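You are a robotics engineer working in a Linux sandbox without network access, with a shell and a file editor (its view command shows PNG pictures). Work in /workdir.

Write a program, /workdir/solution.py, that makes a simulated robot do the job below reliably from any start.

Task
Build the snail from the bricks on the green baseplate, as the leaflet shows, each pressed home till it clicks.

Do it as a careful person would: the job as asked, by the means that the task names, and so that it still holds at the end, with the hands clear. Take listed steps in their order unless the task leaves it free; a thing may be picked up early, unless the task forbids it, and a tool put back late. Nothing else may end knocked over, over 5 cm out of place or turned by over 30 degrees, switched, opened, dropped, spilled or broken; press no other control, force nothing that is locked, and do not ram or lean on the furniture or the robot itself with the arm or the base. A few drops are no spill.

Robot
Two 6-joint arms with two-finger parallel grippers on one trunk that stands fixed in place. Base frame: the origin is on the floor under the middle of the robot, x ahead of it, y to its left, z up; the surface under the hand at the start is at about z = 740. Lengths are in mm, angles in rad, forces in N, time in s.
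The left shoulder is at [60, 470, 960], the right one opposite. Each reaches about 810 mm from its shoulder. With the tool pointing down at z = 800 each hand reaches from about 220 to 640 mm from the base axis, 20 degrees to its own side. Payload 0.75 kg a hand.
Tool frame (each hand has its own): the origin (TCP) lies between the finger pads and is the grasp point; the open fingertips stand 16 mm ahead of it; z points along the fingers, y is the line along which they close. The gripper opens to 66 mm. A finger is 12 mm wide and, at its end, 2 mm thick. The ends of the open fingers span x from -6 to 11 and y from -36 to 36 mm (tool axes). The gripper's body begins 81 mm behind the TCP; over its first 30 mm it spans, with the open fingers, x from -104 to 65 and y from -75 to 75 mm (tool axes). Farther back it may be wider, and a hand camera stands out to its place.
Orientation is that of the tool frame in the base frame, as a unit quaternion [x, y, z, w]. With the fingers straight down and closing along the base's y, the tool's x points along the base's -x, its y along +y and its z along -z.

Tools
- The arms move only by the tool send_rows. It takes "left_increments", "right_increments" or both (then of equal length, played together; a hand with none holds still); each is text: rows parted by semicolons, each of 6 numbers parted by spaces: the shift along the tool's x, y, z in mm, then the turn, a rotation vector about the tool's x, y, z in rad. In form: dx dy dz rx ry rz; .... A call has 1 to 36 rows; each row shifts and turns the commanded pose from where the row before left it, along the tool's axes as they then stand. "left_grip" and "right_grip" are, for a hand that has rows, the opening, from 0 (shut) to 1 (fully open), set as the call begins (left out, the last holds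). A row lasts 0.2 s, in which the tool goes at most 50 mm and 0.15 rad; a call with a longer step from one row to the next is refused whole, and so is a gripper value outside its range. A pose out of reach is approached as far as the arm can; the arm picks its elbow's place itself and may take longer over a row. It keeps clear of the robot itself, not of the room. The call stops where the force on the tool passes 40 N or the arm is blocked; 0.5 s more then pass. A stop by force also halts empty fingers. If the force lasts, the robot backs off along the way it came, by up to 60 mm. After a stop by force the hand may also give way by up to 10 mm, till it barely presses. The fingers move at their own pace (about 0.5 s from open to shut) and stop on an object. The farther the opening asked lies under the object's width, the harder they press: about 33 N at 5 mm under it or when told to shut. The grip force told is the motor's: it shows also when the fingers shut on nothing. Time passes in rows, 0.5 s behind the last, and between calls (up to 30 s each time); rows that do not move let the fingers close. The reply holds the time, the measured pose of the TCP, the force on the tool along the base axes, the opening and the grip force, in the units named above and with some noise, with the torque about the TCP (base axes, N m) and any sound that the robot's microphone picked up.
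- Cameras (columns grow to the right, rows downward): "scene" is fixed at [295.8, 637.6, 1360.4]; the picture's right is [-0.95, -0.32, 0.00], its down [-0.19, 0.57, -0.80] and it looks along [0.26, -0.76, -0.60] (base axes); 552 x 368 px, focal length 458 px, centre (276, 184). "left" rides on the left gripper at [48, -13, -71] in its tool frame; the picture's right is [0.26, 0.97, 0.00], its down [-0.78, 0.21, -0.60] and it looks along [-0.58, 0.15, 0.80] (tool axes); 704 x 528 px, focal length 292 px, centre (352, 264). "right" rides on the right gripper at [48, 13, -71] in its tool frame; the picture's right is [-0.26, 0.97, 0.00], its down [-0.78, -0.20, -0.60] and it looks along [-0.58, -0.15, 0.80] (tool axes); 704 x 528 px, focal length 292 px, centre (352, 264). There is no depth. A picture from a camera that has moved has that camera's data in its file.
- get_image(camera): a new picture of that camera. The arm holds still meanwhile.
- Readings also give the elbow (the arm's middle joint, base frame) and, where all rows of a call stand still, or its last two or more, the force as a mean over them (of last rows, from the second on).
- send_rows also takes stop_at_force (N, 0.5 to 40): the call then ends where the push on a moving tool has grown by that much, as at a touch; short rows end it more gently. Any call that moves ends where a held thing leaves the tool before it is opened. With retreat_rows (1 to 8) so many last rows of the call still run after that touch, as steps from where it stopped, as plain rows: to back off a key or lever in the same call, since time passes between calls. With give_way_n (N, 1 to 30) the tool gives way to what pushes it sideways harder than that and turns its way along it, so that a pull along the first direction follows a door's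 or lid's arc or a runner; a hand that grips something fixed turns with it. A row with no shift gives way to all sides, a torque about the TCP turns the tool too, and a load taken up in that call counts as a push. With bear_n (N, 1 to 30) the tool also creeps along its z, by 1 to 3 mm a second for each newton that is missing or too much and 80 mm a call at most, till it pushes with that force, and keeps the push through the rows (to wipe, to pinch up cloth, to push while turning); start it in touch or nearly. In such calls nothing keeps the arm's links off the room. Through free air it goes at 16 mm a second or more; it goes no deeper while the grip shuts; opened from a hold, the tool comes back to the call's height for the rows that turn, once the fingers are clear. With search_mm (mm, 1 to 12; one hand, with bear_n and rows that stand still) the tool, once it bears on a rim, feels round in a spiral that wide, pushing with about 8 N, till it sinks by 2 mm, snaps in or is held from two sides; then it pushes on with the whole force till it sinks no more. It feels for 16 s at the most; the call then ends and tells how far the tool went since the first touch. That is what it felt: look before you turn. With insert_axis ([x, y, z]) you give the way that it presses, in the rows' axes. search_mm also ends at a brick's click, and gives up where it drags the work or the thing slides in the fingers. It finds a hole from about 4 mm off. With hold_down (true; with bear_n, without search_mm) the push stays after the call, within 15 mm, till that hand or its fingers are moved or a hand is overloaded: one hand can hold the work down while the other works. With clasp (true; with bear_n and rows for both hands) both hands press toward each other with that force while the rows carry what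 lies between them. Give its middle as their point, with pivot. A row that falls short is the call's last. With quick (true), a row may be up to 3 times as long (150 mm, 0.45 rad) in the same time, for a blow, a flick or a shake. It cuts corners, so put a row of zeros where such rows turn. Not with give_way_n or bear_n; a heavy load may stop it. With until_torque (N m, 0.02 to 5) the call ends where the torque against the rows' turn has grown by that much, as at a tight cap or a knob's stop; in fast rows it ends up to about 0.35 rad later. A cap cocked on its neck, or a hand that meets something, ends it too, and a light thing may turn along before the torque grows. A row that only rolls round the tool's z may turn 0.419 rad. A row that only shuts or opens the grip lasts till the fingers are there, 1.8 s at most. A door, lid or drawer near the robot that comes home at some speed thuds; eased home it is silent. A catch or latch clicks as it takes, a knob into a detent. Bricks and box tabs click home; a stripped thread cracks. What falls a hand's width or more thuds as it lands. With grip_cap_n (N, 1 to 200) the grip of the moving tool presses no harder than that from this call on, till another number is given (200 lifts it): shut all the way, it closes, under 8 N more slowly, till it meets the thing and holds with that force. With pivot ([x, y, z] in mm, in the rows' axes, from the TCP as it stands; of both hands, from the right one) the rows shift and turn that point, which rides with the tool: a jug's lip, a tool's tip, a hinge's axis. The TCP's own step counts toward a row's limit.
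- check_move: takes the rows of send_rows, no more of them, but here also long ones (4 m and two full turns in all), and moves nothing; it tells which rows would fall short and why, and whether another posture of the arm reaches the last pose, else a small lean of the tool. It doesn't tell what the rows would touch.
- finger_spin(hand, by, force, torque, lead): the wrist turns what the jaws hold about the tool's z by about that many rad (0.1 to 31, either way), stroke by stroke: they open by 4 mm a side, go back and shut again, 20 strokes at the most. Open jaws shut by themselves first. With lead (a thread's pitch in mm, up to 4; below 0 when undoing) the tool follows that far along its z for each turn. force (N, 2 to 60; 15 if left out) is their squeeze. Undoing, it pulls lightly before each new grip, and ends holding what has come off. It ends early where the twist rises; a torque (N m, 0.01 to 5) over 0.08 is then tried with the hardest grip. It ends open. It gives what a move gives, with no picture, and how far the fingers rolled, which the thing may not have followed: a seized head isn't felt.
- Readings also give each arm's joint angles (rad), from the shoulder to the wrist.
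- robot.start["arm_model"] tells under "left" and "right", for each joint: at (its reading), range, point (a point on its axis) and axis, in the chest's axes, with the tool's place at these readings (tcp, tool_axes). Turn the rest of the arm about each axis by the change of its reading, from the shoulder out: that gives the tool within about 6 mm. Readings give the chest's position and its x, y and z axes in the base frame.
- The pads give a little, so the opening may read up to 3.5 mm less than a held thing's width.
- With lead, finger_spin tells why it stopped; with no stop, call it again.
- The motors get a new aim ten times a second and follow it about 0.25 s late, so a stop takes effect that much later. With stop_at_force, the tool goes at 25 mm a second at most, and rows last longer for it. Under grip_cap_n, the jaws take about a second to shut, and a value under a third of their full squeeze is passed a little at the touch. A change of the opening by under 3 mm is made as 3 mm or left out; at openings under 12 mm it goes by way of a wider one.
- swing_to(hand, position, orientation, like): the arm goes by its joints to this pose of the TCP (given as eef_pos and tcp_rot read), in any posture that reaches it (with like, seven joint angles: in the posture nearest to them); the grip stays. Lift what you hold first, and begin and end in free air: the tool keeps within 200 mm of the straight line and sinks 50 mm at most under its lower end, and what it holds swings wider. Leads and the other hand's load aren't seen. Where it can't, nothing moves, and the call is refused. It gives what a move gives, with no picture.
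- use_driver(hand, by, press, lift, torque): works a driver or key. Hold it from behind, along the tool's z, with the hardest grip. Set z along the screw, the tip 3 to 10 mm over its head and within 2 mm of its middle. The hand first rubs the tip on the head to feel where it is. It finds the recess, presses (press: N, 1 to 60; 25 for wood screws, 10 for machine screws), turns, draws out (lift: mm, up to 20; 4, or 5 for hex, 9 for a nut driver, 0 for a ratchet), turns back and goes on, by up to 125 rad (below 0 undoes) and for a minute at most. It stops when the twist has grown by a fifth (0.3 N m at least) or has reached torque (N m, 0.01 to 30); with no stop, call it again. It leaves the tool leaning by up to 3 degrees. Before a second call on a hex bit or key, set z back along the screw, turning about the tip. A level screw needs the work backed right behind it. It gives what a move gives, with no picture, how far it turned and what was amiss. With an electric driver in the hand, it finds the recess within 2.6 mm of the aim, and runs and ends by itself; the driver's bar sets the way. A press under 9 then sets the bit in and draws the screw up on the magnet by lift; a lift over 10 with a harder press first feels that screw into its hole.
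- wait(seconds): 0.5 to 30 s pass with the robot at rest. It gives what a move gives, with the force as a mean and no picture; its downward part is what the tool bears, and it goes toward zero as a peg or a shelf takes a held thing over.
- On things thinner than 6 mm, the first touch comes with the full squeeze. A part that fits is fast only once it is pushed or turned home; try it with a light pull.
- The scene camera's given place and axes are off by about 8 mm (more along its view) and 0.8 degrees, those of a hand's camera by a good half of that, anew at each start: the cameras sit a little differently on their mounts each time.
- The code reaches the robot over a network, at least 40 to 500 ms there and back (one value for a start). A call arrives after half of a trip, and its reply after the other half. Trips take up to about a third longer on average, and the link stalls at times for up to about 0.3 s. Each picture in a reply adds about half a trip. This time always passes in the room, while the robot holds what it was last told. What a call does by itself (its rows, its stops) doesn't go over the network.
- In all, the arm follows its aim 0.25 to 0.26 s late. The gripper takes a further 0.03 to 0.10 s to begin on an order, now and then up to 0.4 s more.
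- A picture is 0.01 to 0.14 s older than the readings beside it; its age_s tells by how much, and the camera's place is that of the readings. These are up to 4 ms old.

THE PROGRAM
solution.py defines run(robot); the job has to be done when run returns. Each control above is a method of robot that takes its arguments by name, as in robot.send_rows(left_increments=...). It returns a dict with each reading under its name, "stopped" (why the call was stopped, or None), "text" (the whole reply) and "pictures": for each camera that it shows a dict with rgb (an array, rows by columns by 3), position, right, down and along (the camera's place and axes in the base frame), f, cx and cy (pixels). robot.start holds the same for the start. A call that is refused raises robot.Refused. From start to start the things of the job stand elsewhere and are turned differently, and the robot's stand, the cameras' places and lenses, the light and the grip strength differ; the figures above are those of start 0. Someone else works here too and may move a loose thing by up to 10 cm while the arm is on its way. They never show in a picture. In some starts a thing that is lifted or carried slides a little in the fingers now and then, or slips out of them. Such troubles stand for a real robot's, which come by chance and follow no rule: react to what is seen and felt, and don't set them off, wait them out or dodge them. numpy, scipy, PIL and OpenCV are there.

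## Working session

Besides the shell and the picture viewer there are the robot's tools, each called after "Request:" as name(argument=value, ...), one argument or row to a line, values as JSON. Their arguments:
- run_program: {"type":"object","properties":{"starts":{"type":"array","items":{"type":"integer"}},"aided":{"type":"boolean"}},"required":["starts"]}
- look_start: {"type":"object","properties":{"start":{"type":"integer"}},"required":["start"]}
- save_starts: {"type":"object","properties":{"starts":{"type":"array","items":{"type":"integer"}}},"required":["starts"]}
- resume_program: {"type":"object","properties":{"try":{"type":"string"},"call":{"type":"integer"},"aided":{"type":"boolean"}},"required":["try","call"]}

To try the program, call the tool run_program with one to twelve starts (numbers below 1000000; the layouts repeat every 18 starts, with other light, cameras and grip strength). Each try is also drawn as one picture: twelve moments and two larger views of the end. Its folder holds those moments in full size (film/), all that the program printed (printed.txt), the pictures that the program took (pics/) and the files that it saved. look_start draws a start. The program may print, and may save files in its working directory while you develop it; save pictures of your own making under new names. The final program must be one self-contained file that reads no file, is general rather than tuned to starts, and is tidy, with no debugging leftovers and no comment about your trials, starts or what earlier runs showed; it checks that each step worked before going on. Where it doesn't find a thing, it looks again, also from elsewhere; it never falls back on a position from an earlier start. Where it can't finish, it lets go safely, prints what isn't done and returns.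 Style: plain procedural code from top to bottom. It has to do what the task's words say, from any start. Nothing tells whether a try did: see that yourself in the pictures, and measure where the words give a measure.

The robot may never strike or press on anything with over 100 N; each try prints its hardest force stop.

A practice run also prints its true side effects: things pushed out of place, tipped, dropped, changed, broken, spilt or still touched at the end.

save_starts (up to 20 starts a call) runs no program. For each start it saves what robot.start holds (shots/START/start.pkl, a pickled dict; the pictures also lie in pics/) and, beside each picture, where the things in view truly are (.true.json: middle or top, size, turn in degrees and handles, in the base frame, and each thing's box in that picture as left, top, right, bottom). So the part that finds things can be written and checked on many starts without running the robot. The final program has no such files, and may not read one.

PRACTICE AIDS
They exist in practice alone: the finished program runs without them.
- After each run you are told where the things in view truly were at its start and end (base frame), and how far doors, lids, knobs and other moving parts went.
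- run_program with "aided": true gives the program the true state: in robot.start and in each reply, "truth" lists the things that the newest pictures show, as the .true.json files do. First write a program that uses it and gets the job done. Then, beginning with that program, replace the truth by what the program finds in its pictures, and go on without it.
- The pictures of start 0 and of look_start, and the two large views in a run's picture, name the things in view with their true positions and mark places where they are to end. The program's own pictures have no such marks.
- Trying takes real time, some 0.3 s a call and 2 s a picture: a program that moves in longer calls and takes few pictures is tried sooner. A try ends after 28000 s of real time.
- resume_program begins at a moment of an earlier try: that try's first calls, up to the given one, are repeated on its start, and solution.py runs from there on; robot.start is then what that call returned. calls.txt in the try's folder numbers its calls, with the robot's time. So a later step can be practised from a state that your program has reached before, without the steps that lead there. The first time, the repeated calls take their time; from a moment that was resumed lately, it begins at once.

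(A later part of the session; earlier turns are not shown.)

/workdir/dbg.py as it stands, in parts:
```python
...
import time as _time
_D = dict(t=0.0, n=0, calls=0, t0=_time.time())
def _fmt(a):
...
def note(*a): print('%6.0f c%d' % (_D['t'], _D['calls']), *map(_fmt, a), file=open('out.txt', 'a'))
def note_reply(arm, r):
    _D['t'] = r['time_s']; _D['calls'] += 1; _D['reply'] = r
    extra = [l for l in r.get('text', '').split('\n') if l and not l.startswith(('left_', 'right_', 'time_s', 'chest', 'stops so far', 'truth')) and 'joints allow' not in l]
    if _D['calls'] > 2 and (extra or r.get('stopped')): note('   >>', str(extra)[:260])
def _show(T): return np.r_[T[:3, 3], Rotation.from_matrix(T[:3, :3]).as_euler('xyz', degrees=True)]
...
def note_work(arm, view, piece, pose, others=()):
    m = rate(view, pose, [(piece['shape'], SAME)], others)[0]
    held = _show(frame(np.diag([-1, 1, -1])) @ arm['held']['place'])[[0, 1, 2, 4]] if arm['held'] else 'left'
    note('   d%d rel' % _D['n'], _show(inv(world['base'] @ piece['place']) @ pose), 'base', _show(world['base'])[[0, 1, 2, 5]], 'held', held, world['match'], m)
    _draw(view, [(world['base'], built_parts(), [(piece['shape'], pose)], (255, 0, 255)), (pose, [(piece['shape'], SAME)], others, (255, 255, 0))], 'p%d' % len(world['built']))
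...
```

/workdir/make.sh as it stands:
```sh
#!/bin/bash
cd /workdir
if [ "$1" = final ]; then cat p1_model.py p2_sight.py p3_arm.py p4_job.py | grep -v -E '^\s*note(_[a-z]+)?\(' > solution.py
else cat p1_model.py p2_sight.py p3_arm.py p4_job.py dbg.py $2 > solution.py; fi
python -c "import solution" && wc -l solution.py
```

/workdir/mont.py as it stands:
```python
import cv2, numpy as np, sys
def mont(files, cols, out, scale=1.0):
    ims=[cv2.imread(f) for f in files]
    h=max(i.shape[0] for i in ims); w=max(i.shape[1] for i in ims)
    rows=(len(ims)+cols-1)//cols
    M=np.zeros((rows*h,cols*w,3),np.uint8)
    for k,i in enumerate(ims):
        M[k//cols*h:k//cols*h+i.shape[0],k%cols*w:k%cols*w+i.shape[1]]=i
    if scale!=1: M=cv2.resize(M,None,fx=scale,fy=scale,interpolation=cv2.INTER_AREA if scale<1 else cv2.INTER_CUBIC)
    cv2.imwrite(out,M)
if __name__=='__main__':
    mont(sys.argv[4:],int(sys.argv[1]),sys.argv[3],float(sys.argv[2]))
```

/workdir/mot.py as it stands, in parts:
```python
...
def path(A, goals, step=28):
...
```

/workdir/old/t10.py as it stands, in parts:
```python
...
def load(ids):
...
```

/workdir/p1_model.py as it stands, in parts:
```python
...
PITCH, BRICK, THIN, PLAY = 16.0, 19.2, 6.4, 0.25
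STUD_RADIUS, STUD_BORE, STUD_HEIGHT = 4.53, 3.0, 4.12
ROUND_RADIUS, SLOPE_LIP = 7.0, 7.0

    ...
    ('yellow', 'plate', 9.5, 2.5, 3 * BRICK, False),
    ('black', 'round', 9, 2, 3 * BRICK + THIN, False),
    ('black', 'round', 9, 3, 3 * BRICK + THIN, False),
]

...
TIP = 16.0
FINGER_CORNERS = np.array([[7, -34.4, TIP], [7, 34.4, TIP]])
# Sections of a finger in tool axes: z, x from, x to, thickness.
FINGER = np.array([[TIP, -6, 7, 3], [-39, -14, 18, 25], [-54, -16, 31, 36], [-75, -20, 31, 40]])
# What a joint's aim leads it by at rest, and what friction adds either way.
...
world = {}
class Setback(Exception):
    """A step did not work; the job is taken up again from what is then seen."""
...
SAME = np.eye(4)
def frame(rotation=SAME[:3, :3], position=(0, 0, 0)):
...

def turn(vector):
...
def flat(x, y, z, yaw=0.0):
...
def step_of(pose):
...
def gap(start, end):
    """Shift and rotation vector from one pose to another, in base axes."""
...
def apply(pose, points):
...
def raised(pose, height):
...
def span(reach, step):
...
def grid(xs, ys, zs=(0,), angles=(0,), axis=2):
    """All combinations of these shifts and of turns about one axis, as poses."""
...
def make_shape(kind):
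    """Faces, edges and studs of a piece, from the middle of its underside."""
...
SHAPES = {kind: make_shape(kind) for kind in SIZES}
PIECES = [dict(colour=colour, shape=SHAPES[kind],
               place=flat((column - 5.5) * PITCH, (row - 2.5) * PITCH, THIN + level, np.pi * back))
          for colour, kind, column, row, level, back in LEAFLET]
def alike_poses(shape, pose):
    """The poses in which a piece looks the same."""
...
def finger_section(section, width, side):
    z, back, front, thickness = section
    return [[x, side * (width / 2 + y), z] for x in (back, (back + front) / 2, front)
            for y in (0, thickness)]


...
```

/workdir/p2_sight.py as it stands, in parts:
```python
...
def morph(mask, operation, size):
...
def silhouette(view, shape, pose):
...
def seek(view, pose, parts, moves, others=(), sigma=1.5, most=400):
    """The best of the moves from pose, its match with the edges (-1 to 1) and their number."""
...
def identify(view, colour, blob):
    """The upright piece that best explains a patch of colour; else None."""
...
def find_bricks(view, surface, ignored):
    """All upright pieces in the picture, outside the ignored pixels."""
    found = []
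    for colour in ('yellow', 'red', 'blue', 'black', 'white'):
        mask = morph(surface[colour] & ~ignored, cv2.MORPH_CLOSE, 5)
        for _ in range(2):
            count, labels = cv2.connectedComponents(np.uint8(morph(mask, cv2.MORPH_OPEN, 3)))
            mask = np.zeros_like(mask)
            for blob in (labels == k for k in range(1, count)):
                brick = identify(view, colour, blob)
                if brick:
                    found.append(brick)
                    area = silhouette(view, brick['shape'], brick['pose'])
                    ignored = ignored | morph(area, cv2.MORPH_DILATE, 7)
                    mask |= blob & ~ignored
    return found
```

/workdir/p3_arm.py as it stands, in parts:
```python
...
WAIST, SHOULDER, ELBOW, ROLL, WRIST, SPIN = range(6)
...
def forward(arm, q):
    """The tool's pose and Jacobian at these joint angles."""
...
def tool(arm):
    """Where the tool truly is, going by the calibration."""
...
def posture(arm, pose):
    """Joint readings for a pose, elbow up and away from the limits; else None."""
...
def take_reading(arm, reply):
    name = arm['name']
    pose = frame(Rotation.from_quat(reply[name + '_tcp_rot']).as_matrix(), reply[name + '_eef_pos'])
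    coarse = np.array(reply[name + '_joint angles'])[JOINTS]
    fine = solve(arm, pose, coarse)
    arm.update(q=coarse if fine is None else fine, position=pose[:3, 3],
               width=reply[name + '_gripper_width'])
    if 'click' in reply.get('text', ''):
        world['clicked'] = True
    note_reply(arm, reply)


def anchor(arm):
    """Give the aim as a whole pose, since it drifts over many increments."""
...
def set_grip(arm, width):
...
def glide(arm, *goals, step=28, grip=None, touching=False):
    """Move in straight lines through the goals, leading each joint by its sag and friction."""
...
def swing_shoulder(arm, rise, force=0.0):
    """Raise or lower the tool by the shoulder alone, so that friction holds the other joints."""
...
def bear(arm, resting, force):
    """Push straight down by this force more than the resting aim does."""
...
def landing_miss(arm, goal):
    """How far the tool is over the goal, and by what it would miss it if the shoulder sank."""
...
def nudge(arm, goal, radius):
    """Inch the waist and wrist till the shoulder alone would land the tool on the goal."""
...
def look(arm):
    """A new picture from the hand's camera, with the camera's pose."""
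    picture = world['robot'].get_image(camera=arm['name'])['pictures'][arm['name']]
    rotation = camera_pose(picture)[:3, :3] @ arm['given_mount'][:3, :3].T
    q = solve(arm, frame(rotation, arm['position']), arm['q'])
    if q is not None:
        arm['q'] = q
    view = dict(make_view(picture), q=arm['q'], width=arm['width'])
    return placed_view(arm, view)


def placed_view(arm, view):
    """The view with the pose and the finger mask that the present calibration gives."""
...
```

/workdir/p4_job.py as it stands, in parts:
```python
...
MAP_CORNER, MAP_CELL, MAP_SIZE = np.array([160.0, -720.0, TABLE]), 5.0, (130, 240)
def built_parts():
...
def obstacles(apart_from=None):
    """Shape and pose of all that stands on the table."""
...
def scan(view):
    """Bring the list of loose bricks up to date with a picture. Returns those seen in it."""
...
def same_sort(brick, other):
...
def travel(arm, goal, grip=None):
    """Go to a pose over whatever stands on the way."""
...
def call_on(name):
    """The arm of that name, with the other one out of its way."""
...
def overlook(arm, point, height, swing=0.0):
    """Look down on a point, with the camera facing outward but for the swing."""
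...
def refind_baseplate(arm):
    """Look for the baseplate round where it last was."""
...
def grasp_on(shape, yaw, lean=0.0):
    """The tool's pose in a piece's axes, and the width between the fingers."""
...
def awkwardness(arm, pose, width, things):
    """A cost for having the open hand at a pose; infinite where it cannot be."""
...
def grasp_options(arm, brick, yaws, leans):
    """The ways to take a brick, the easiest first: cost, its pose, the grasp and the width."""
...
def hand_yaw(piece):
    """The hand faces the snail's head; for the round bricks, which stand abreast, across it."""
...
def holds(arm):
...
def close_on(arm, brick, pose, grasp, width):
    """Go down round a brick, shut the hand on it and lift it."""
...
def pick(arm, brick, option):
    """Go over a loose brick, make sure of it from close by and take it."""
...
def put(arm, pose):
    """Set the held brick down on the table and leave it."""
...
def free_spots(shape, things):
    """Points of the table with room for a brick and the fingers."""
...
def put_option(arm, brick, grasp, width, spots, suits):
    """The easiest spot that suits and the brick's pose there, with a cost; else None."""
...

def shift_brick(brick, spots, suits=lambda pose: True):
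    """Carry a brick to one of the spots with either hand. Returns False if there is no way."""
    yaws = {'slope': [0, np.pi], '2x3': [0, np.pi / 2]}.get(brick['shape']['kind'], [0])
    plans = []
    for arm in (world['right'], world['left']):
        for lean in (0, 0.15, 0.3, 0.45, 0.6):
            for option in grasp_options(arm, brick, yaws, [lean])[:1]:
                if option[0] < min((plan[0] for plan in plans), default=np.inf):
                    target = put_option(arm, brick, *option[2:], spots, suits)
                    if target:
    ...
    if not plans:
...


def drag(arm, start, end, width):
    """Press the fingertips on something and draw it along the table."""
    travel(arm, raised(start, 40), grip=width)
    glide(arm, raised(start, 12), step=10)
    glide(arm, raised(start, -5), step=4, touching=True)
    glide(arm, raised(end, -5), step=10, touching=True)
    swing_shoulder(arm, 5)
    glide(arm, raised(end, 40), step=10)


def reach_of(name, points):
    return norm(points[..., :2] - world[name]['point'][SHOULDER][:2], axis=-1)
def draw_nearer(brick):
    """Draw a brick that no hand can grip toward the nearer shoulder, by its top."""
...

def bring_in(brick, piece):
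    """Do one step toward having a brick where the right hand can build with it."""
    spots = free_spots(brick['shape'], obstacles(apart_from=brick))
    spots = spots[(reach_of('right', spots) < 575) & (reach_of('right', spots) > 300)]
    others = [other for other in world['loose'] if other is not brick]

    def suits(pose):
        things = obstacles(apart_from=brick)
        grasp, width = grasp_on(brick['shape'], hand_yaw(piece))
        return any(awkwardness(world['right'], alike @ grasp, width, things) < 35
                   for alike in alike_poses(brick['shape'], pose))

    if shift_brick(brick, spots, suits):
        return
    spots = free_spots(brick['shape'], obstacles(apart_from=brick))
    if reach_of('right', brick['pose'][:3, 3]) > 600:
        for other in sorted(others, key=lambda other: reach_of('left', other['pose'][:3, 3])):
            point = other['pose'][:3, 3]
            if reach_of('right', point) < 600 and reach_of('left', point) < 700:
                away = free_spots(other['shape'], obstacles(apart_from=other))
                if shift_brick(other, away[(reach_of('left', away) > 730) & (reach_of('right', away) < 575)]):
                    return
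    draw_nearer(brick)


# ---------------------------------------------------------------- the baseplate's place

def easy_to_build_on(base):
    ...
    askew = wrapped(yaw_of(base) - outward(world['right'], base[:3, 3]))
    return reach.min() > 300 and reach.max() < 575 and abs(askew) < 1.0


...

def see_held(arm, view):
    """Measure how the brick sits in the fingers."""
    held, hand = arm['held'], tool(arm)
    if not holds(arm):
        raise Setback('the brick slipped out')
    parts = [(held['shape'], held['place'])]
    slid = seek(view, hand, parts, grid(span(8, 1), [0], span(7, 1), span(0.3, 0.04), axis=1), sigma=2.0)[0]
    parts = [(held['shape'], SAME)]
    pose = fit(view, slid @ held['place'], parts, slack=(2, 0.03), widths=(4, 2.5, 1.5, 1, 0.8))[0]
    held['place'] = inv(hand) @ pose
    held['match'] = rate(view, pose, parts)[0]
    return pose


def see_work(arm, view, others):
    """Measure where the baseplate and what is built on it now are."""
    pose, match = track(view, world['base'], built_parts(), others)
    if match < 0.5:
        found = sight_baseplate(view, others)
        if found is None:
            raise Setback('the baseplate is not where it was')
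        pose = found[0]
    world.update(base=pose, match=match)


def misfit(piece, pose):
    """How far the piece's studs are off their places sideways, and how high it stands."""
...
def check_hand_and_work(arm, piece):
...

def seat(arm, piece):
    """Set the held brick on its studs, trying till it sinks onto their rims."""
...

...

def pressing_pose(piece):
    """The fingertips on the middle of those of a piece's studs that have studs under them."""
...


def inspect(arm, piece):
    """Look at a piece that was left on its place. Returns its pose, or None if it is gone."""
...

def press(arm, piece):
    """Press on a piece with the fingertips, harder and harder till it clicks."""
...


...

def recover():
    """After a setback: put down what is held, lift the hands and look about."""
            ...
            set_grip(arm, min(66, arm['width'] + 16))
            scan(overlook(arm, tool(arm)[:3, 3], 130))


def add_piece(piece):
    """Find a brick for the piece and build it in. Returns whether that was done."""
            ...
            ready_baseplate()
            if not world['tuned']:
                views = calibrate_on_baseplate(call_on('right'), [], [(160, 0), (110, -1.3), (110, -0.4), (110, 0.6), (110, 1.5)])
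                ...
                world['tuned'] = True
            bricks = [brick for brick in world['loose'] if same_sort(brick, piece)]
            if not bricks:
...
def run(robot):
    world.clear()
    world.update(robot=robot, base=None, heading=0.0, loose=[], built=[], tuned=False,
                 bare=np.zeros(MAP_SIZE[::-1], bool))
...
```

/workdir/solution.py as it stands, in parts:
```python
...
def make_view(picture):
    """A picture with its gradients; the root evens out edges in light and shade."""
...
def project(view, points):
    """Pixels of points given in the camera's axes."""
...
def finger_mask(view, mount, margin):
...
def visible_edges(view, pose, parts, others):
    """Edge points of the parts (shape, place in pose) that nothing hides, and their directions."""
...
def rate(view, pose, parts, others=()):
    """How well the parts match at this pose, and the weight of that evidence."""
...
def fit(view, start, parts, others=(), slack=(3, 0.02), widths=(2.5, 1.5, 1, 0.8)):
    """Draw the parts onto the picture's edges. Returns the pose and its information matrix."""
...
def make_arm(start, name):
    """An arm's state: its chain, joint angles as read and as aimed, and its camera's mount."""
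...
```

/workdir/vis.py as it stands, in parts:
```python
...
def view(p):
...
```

View /workdir/v/m.jpg

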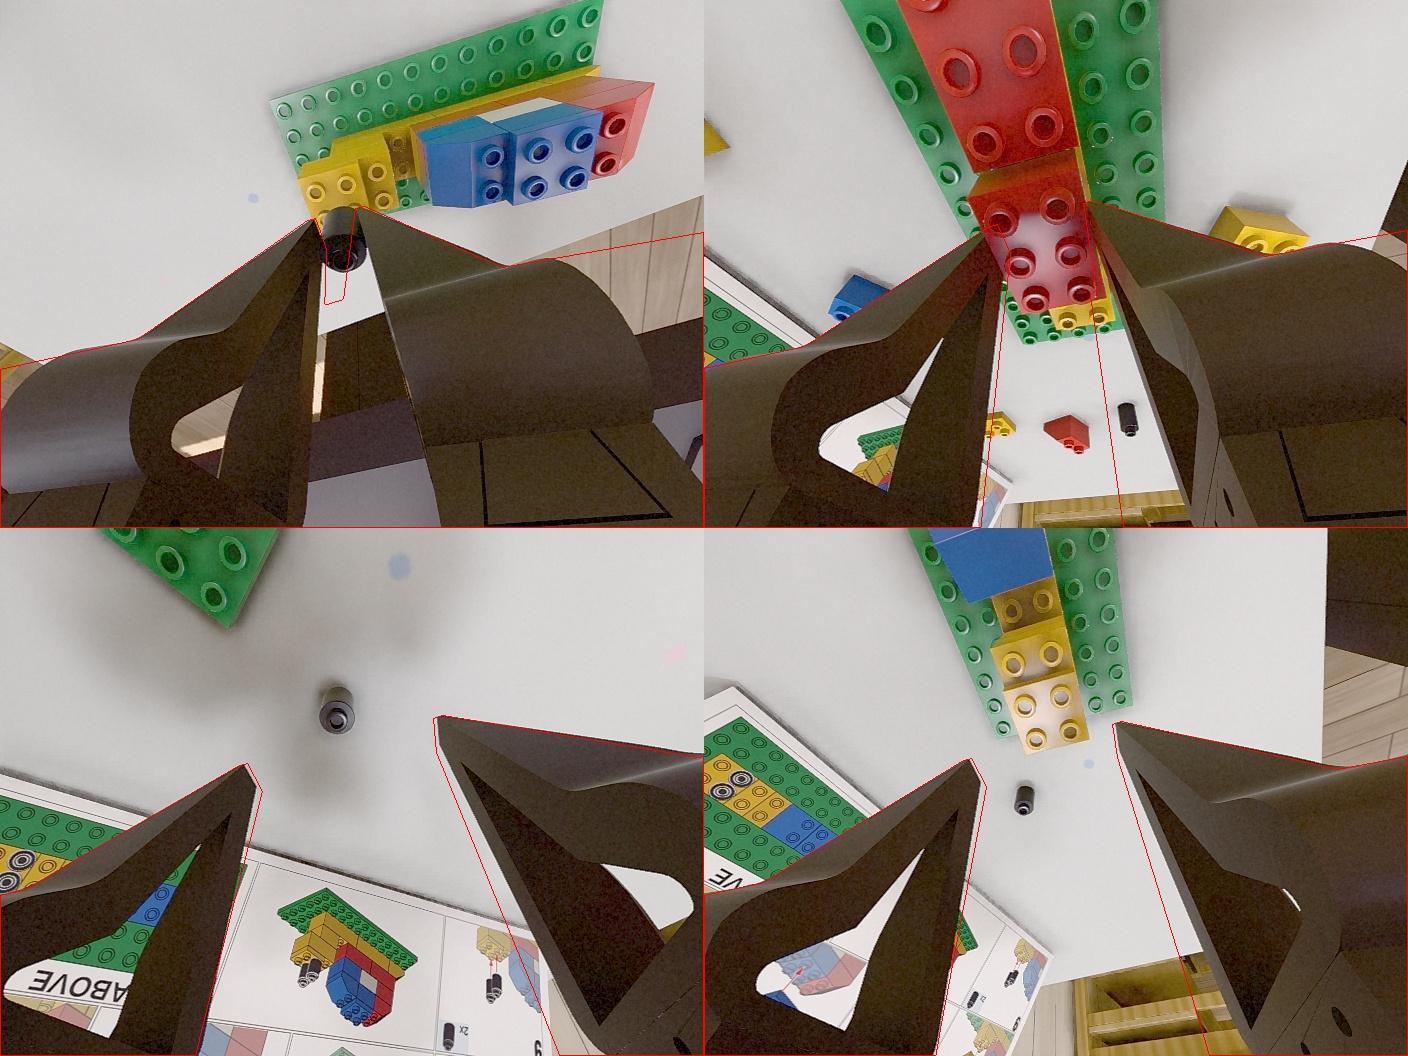

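```bash
cd /workdir && python - <<'E'
import re
s=open('p1_model.py').read()
s=s.replace("""# Sections of a finger in tool axes: z, x from, x to, thickness.
FINGER = np.array([[TIP, -6, 7, 3], [-39, -14, 18, 25], [-54, -16, 31, 36], [-75, -20, 31, 40]])""",
"""# Sections of a finger in tool axes: z, x from and to, and y from and to beyond the opening.
FINGER = np.array([[TIP, -6, 7, 0.8, 3], [-39, -14, 18, 3, 25], [-54, -16, 31, 6, 36],
                   [-75, -20, 31, 10, 40]])""")
s=s.replace("""    z, back, front, thickness = section
    return [[x, side * (width / 2 + y), z] for x in (back, (back + front) / 2, front)
            for y in (0, thickness)]""","""    z, back, front, inner, outer = section
    return [[x, side * (width / 2 + y), z] for x in (back, (back + front) / 2, front)
            for y in (inner, outer)]""")
open('p1_model.py','w').write(s)
E
./make.sh dev && python t_mask.py && cat > t_round.py <<'E'
import json,pickle,cv2,numpy as np
import solution as S
from solution import *
S.note_reply=lambda *a:None
st=pickle.load(open('shots/1/start.pkl','rb'))
arm=make_arm(st,'right'); mount=pickle.load(open('v/mount1.pkl','rb'))
R='runs/025_start1/pics/'
def pic(n):
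    j=json.load(open(R+n+'.json')); j['rgb']=cv2.imread(R+n+'.png')[...,::-1].copy(); return j
ims=[]
for n in ('1041_right','1044_right'):
  for rad in (7.0,7.3,7.5,7.75,8):
    S.ROUND_RADIUS=rad; sh=make_shape('round')
    v=make_view(pic(n)); v['width']=14.4; v['pose']=mount; v['mask']=finger_mask(v,mount,2)
    place=frame(np.diag([-1,1,-1]),[-1,0.5,22.4])
    p,_=fit(v,place,[(sh,SAME)],slack=(2,0.01),widths=(4,2.5,1.5,1,0.8))
    print(n,rad,np.round(step_of(inv(place)@p)*[1,1,1,57,57,57],2),rate(v,p,[(sh,SAME)]))
    if rad in (7.3,7.75):
        im=(np.sqrt(v['rgb'][...,::-1]/255.)*255).astype(np.uint8)[190:290,295:395]; im=cv2.resize(im,None,fx=6,fy=6,interpolation=cv2.INTER_CUBIC)
        P,_=visible_edges(v,p,[(sh,SAME)],())
        for u,w in project(v,apply(inv(mount)@p,P)): cv2.circle(im,(int((u+.5-295)*6),int((w+.5-190)*6)),2,(255,255,0),-1)
        ims.append(im)
cv2.imwrite('v/m2.jpg',np.vstack([np.hstack(ims[:2]),np.hstack(ims[2:])]))
E
python t_round.py; python mont.py 2 0.55 v/m3.jpg v/m.jpg v/m2.jpg
```

```text
1655 solution.py
[-0.0333289   0.09198705 -0.02950927 -0.12591132 -0.00335836  0.23354142] [[243.         236.        ]
 [437.         188.33333333]]
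1041_right 7.0 [-1.23  0.46  1.86 -0.16  0.03 -0.  ] (0.6052225232124329, 17.099909055233002)
1041_right 7.3 [-0.52  0.34  0.94 -0.09  0.01  0.  ] (0.5925386548042297, 16.250089871883393)
1041_right 7.5 [-0.09  0.28  0.36 -0.06  0.01 -0.  ] (0.6103165745735168, 17.44121049642563)
1041_right 7.75 [ 0.55  0.17 -0.52 -0.02  0.06  0.  ] (0.6282927393913269, 19.480491757392883)
1041_right 8 [ 1.11  0.08 -1.32  0.05  0.06 -0.  ] (0.632375955581665, 19.48394093513489)
1044_right 7.0 [-1.1   0.47  1.71 -0.11  0.04 -0.  ] (0.5925617218017578, 16.251635360717774)
1044_right 7.3 [-0.44  0.34  0.83 -0.07  0.02  0.  ] (0.5840379595756531, 15.680543291568757)
1044_right 7.5 [ 0.02  0.24  0.23 -0.05  0.05 -0.  ] (0.5966665744781494, 16.52666049003601)
1044_right 7.75 [ 0.59  0.15 -0.57 -0.    0.05 -0.  ] (0.6235070824623108, 18.871988689899446)
1044_right 8 [ 1.21  0.04 -1.46  0.04  0.11 -0.  ] (0.6273630261421204, 19.138048803806306)
```

View /workdir/v/m3.jpg

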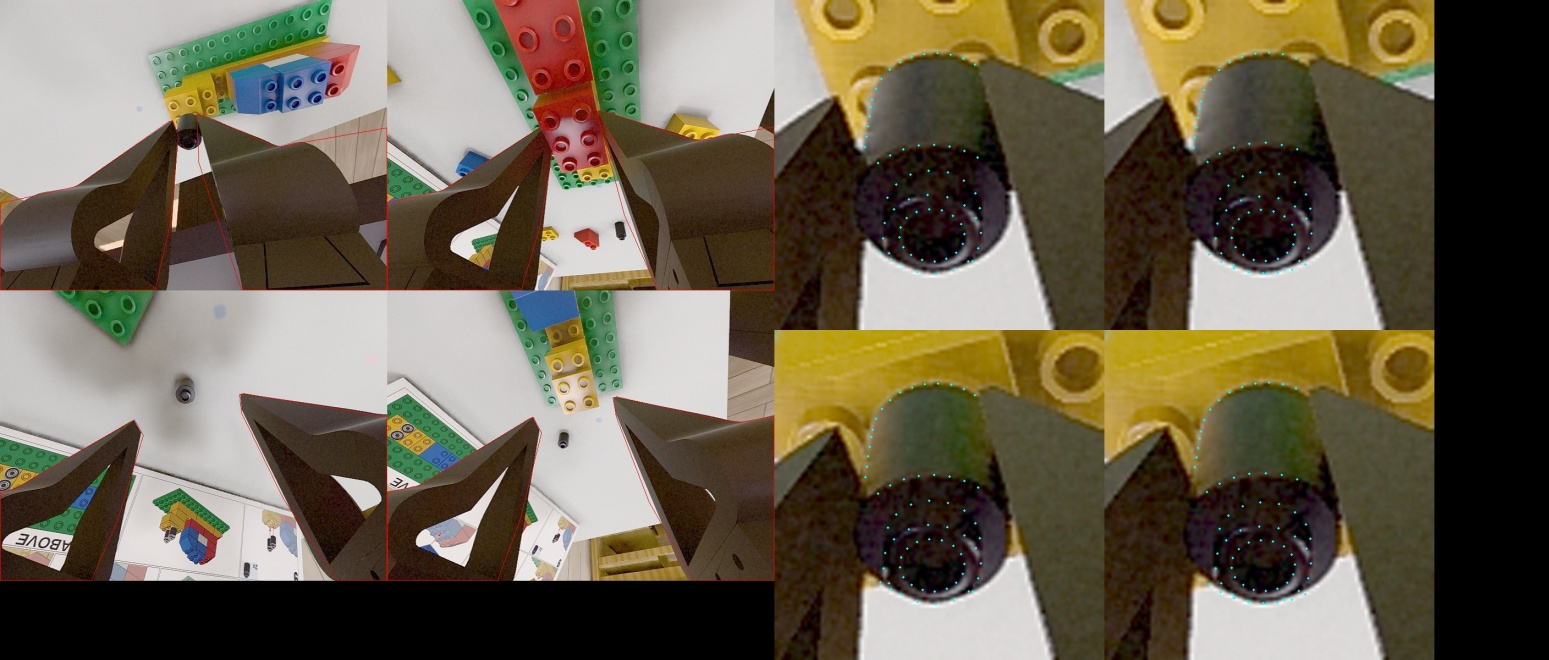

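```bash
cd /workdir && python - <<'E'
def sub(f, a, b):
    s=open(f).read(); assert s.count(a)==1, (f, s.count(a), a); open(f,'w').write(s.replace(a,b))
sub('p1_model.py','ROUND_RADIUS, SLOPE_LIP = 7.0, 7.0','ROUND_RADIUS, SLOPE_LIP = 7.55, 7.0')
sub('p1_model.py',"""    ('black', 'round', 9, 2, 3 * BRICK + THIN, False),
    ('black', 'round', 9, 3, 3 * BRICK + THIN, False),""","""    ('black', 'round', 9, 3, 3 * BRICK + THIN, False),
    ('black', 'round', 9, 2, 3 * BRICK + THIN, False),""")
# leaflet prints are not surrounded by table
sub('p2_sight.py',"""                brick = identify(view, colour, blob)
                if brick:
                    found.append(brick)
                    area = silhouette(view, brick['shape'], brick['pose'])
                    ignored = ignored | morph(area, cv2.MORPH_DILATE, 7)
                    mask |= blob & ~ignored""","""                brick = identify(view, colour, blob)
                if brick:
                    area = morph(silhouette(view, brick['shape'], brick['pose']), cv2.MORPH_DILATE, 7)
                    around = morph(area, cv2.MORPH_DILATE, 25) & ~area & ~view['mask']
                    if surface['table'][around].sum() > 0.15 * around.sum():
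                        found.append(brick)
                    ignored = ignored | area
                    mask |= blob & ~ignored""")
sub('p3_arm.py',"""    if 'click' in reply.get('text', ''):
        world['clicked'] = True
    note_reply(arm, reply)
""","""    listen(reply)


def listen(reply):
    if 'click' in reply.get('text', ''):
        world['clicked'] = True
    note_reply(reply)
""")
sub('p3_arm.py',"""    picture = world['robot'].get_image(camera=arm['name'])['pictures'][arm['name']]
""","""    reply = world['robot'].get_image(camera=arm['name'])
    listen(reply)
    picture = reply['pictures'][arm['name']]
""")
sub('p3_arm.py',"""    view = dict(make_view(picture), q=arm['q'], width=arm['width'])
""","""    view = dict(make_view(picture), q=arm['q'], width=arm['width'])
    note_look(arm, view)
""")
sub('p4_job.py',"""    glide(arm, raised(start, -5), step=4, touching=True)
    glide(arm, raised(end, -5), step=10, touching=True)
    swing_shoulder(arm, 5)
""","""    glide(arm, raised(start, -5), step=4, touching=True)
    set_grip(arm, 0)
    note('drag grip', arm['width'])
    glide(arm, raised(end, -4), step=10, touching=True)
    set_grip(arm, width)
    swing_shoulder(arm, 5)
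""")
sub('p4_job.py','''"""Press the fingertips on something and draw it along the table."""''','''"""Set the fingertips on something, shut them on any studs and draw it along the table."""''')
sub('p4_job.py',"""    return reach.min() > 300 and reach.max() < 575 and abs(askew) < 1.0""",
"""    margin = 1 if world['built'] else 0
    return (reach.min() > 320 - 40 * margin and reach.max() < 565 + 15 * margin
            and abs(askew) < 0.9 + 0.35 * margin)""")
s=open('p4_job.py').read()
a=s.index("def bring_in("); b=s.index("# ---------------------------------------------------------------- the baseplate's place")
s=s[:a]+'''def bring_in(brick, piece):
    """Do one step toward having a brick where the right hand can build with it."""
    things = obstacles(apart_from=brick)
    grasp, width = grasp_on(brick['shape'], hand_yaw(piece))

    def suits(pose):
        return any(awkwardness(world['right'], alike @ grasp, width, things) < 35
                   for alike in alike_poses(brick['shape'], pose))

    spots = free_spots(brick['shape'], things)
    if shift_brick(brick, spots[reach_of('right', spots) < 575], suits):
        return
    if ways_to_take(brick):
        for other in sorted(world['loose'], key=lambda other: reach_of('left', other['pose'][:3, 3])):
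            point = other['pose'][:3, 3]
            if other is not brick and reach_of('right', point) < 600 and reach_of('left', point) < 700:
                spots = free_spots(other['shape'], obstacles(apart_from=other))
                if shift_brick(other, spots[reach_of('left', spots) > 730]):
                    return
    draw_nearer(brick)


'''+s[b:]
a=s.index("def shift_brick("); b=s.index("def drag(")
s=s[:a]+'''def ways_to_take(brick):
    """The easiest grasp for each hand and each lean, as pairs of arm and option."""
    yaws = {'slope': [0, np.pi], '2x3': [0, np.pi / 2]}.get(brick['shape']['kind'], [0])
    ways = [(arm, option) for arm in (world['right'], world['left']) for lean in (0, 0.15, 0.3, 0.45, 0.6)
            for option in grasp_options(arm, brick, yaws, [lean])[:1]]
    return sorted(ways, key=lambda way: way[1][0])


def shift_brick(brick, spots, suits=lambda pose: True):
    """Carry a brick to one of the spots with either hand. Returns False if there is no way."""
    plans = []
    for arm, option in ways_to_take(brick):
        if all(option[0] < plan[0] for plan in plans):
            target = put_option(arm, brick, *option[2:], spots, suits)
            if target:
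                plans.append((option[0] + target[0], arm['name'], option, target[1]))
    if not plans:
        return False
    _, name, option, pose = min(plans, key=lambda plan: plan[0])
    arm = call_on(name)
    note('shift', name, brick['colour'], brick['shape']['kind'], brick['pose'][:2, 3], 'to', pose[:2, 3])
    pick(arm, brick, option)
    put(arm, pose)
    return True


'''+s[b:]
a=s.index("def see_held("); b=s.index("def see_work(")
s=s[:a]+'''def see_held(arm, view):
    """Measure how the brick sits in the fingers; it has slid only if the picture clearly says so."""
    held, hand = arm['held'], tool(arm)
    if not holds(arm):
        raise Setback('the brick slipped out')
    parts, last = [(held['shape'], SAME)], held.get('seen', held['place'])
    slides = grid(span(10, 1), [0], span(8, 1), span(0.36, 0.04), axis=1)
    slid = seek(view, hand, [(held['shape'], last)], slides, sigma=2.0)[0] @ last
    kept = fit(view, hand @ last, parts, slack=(1.5, 0.008))[0]
    slid = fit(view, slid, parts, slack=(2, 0.03), widths=(4, 2.5, 1.5, 1, 0.8))[0]
    has_slid = rate(view, slid, parts)[0] > rate(view, kept, parts)[0] + (0.08 if 'seen' in held else 0.02)
    pose = slid if has_slid else kept
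    held['place'] = inv(hand) @ pose
    if has_slid or 'seen' not in held:
        held['seen'] = held['place']
    note_slid(has_slid)
    return pose


'''+s[b:]
s=s.replace("    world.update(base=pose, match=match)\n","    world['base'] = pose\n")
a=s.index("def seat("); b=s.index("def pressing_pose(")
s=s[:a]+'''def on_its_studs(sideways, height):
    """Whether a piece has sunk from the tops of the studs onto their rims."""
    return sideways < np.interp(height, [3.0, 3.8, 4.6, 4.7], [2.0, 1.0, 0.6, 0])


def seat(arm, piece):
    """Set the held brick on its studs, trying till it sinks onto their rims."""
    before = world['built'][-1]['place'] if world['built'] else SAME
    away = piece['place'][:3, 3] - before[:3, 3]
    away = away / norm(away) if abs(away[2]) < 1 else np.zeros(3)

    def goal(height, back=0.0):
        place = flat(*(back * away[:2]), height) @ piece['place']
        return world['base'] @ place @ inv(arm['held']['place'])

    def come_down():
        glide(arm, goal(26, 4), step=10)
        landing, jacobian = forward(arm, posture(arm, goal(STUD_HEIGHT, 0.5)) + arm['error'])
        rise = 5 * jacobian[:, SHOULDER] / jacobian[2, SHOULDER]
        glide(arm, frame(turn(rise[3:]) @ landing[:3, :3], landing[:3, 3] + rise[:3]), step=4)

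    travel(arm, goal(45))
    anchor(arm)
    check_hand_and_work(arm, piece)
    if not all(posture(arm, goal(height)) is not None for height in (0, 45)):
        raise Setback('the baseplate has been moved out of reach')
    come_down()
    for _ in range(16):
        if on_its_studs(*check_hand_and_work(arm, piece)):
            swing_shoulder(arm, -2, force=3)
            return
        height, miss = landing_miss(arm, goal(STUD_HEIGHT))
        if not 1 < height < 9 or norm(miss[:2]) > 3.5 or norm(miss[3:]) > 0.035:
            note('again', height, miss[:2], np.degrees(miss[3:]))
            come_down()
            continue
        nudge(arm, goal(STUD_HEIGHT), piece['shape']['radius'])
        swing_shoulder(arm, -landing_miss(arm, goal(STUD_HEIGHT))[0], force=6)
        if on_its_studs(*check_hand_and_work(arm, piece)) or world['clicked']:
            return
        swing_shoulder(arm, 3)
    raise Setback('the brick did not go onto its studs')


'''+s[b:]
a=s.index("def press("); b=s.index("def recover(")
s=s[:a]+'''def push_till_click(arm, forces):
    """Push down harder and harder till there is a click or the hand gives way; then ease off."""
    resting, floor = arm['aim'].copy(), tool(arm)[2, 3] - 9
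    for force in forces:
        if world['clicked'] or tool(arm)[2, 3] < floor:
            break
        note_force(force)
        if not bear(arm, resting, force):
            return
    bear(arm, resting, 0)


def press(arm, piece):
    """Press a piece home with the fingertips."""
    top, studs = pressing_pose(piece), len(piece['shape']['studs'])
    glide(arm, raised(top, 20), step=10, grip=14 if studs > 1 else 0)
    glide(arm, raised(top, 6), step=4)
    swing_shoulder(arm, top[2, 3] - tool(arm)[2, 3] + 1, force=3)
    push_till_click(arm, range(min(6 + 2 * studs, 18), 28 + 4 * studs, 4))
    note('pressed', _D.get('force'), world['clicked'], gap(top, tool(arm))[:3])
    swing_shoulder(arm, 6)
    set_grip(arm, 50)


def fix(arm, piece):
    """Fit the held brick in its place and see that it is home."""
    world['clicked'] = False
    for _ in range(4):
        seat(arm, piece)
        if piece['shape']['kind'] == 'round':
            push_till_click(arm, (3, 6, 9, 12))
            note('pushed', _D.get('force'), world['clicked'])
        brick = arm['held']
        set_grip(arm, brick['width'] + 12)
        arm['held'] = None
        pose = inspect(arm, piece)
        for _ in range(4):
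            if pose is not None and not world['clicked'] and on_its_studs(*misfit(piece, pose)):
                press(arm, piece)
                pose = inspect(arm, piece)
        if pose is None:
            break
        sideways, height = misfit(piece, pose)
        if sideways < 2.5 and height < (3.0 if world['clicked'] else 2.0):
            return
        world['clicked'] = False
        close_on(arm, brick, pose, *grasp_on(piece['shape'], hand_yaw(piece)))
    raise Setback('the brick is not home')


'''+s[b:]
a=s.index("            if not world['tuned']:"); b=s.index("            bricks = [brick for brick in world['loose'] if same_sort(brick, piece)]")
s=s[:a]+s[b:]
s=s.replace("built=[], tuned=False,","built=[],")
s=s.replace("""            scan(overlook(arm, tool(arm)[:3, 3], 130))
""","""            scan(overlook(arm, tool(arm)[:3, 3], 130))
    if 'room' in world:
        refind_baseplate(call_on('right'))
""")
open('p4_job.py','w').write(s)

s=open('dbg.py').read()
s=s.replace("def note_reply(arm, r):","def note_reply(r):").replace("held, world['match'], m)","held, rate(view, world['base'], built_parts(), [(piece['shape'], pose)])[0], m, 'SLID' if _D.pop('slid', 0) else '')")
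s=s.replace("note('   d%d rel' % _D['n'],","note('   d%d k%d rel' % (_D['n'], _D['looks'] - 1),").replace("calls=0,","calls=0, looks=0, states=[],")
s=s.replace("if _D['calls'] > 2 and (extra","extra = [l for l in extra if 'picture' not in l]\n    if _D['calls'] > 2 and (extra")
s+='''
def note_slid(flag): _D['slid'] = flag
def note_force(force): _D['force'] = force
def note_look(arm, view):
    import pickle
    w = {k: v for k, v in world.items() if k not in ('robot', 'bare', 'room', 'beyond', 'built')}
    strip = lambda b: dict(b, shape=b['shape']['kind'])
    w['loose'] = [strip(b) for b in w['loose']]
    for n in ('left', 'right'): w[n] = dict(w[n], held=w[n]['held'] and strip(w[n]['held']), given=w[n]['mount'] is w[n]['given_mount'])
    with open('states.pkl', 'ab') as f: pickle.dump(dict(world=w, nbuilt=len(world['built']), arm=arm['name'], t=_D['t'], q=view['q'], width=view['width'], truth=_D['reply'].get('truth')), f)
    _D['looks'] += 1
_run = run
def run(robot):
    try: _run(robot)
    finally: note('END real', _time.time() - _D['t0'], 'cpu', _time.process_time(), 'looks', _D['looks'])
'''
open('dbg.py','w').write(s)
E
cat > replay.py <<'E'
"""load(run, k) -> (arm, view) with solution.world set as at the k-th look of that run."""
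import glob, json, os, pickle, cv2, numpy as np
import solution as S
for n in dir(S):
    if n.startswith('note'): setattr(S, n, lambda *a: None)
_c = {}
def states(run):
    d = glob.glob('/workdir/runs/%03d_*' % run)[0] if isinstance(run, int) else run
    if d not in _c:
        L = []
        with open(d + '/states.pkl', 'rb') as f:
            while True:
                try: L.append(pickle.load(f))
                except EOFError: break
        fs = sorted((f for f in glob.glob(d + '/pics/*.png') if not os.path.basename(f).startswith('000')), key=lambda f: int(os.path.basename(f).split('_')[0]))
        _c[d] = L, fs
    return _c[d]
def load(run, k):
    L, fs = states(run); st = pickle.loads(pickle.dumps(L[k]))
    w = st['world']; fill = lambda b: dict(b, shape=S.SHAPES[b['shape']])
    w['loose'] = [fill(b) for b in w['loose']]
    for n in ('left', 'right'):
        w[n]['held'] = w[n]['held'] and fill(w[n]['held'])
        if w[n]['given']: w[n]['mount'] = w[n]['given_mount']
    S.world.clear(); S.world.update(w, built=S.PIECES[:st['nbuilt']], bare=np.zeros(S.MAP_SIZE[::-1], bool))
    j = json.load(open(fs[k][:-3] + 'json')); j['rgb'] = cv2.imread(fs[k])[..., ::-1].copy()
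    arm = S.world[st['arm']]
    return arm, S.placed_view(arm, dict(S.make_view(j), q=st['q'], width=st['width'], t=st['t'], truth=st['truth'], file=fs[k]))
def at(run, t):
    return min(range(len(states(run)[0])), key=lambda k: abs(states(run)[0][k]['t'] - t))
E
./make.sh dev
```

```text
1700 solution.py
```

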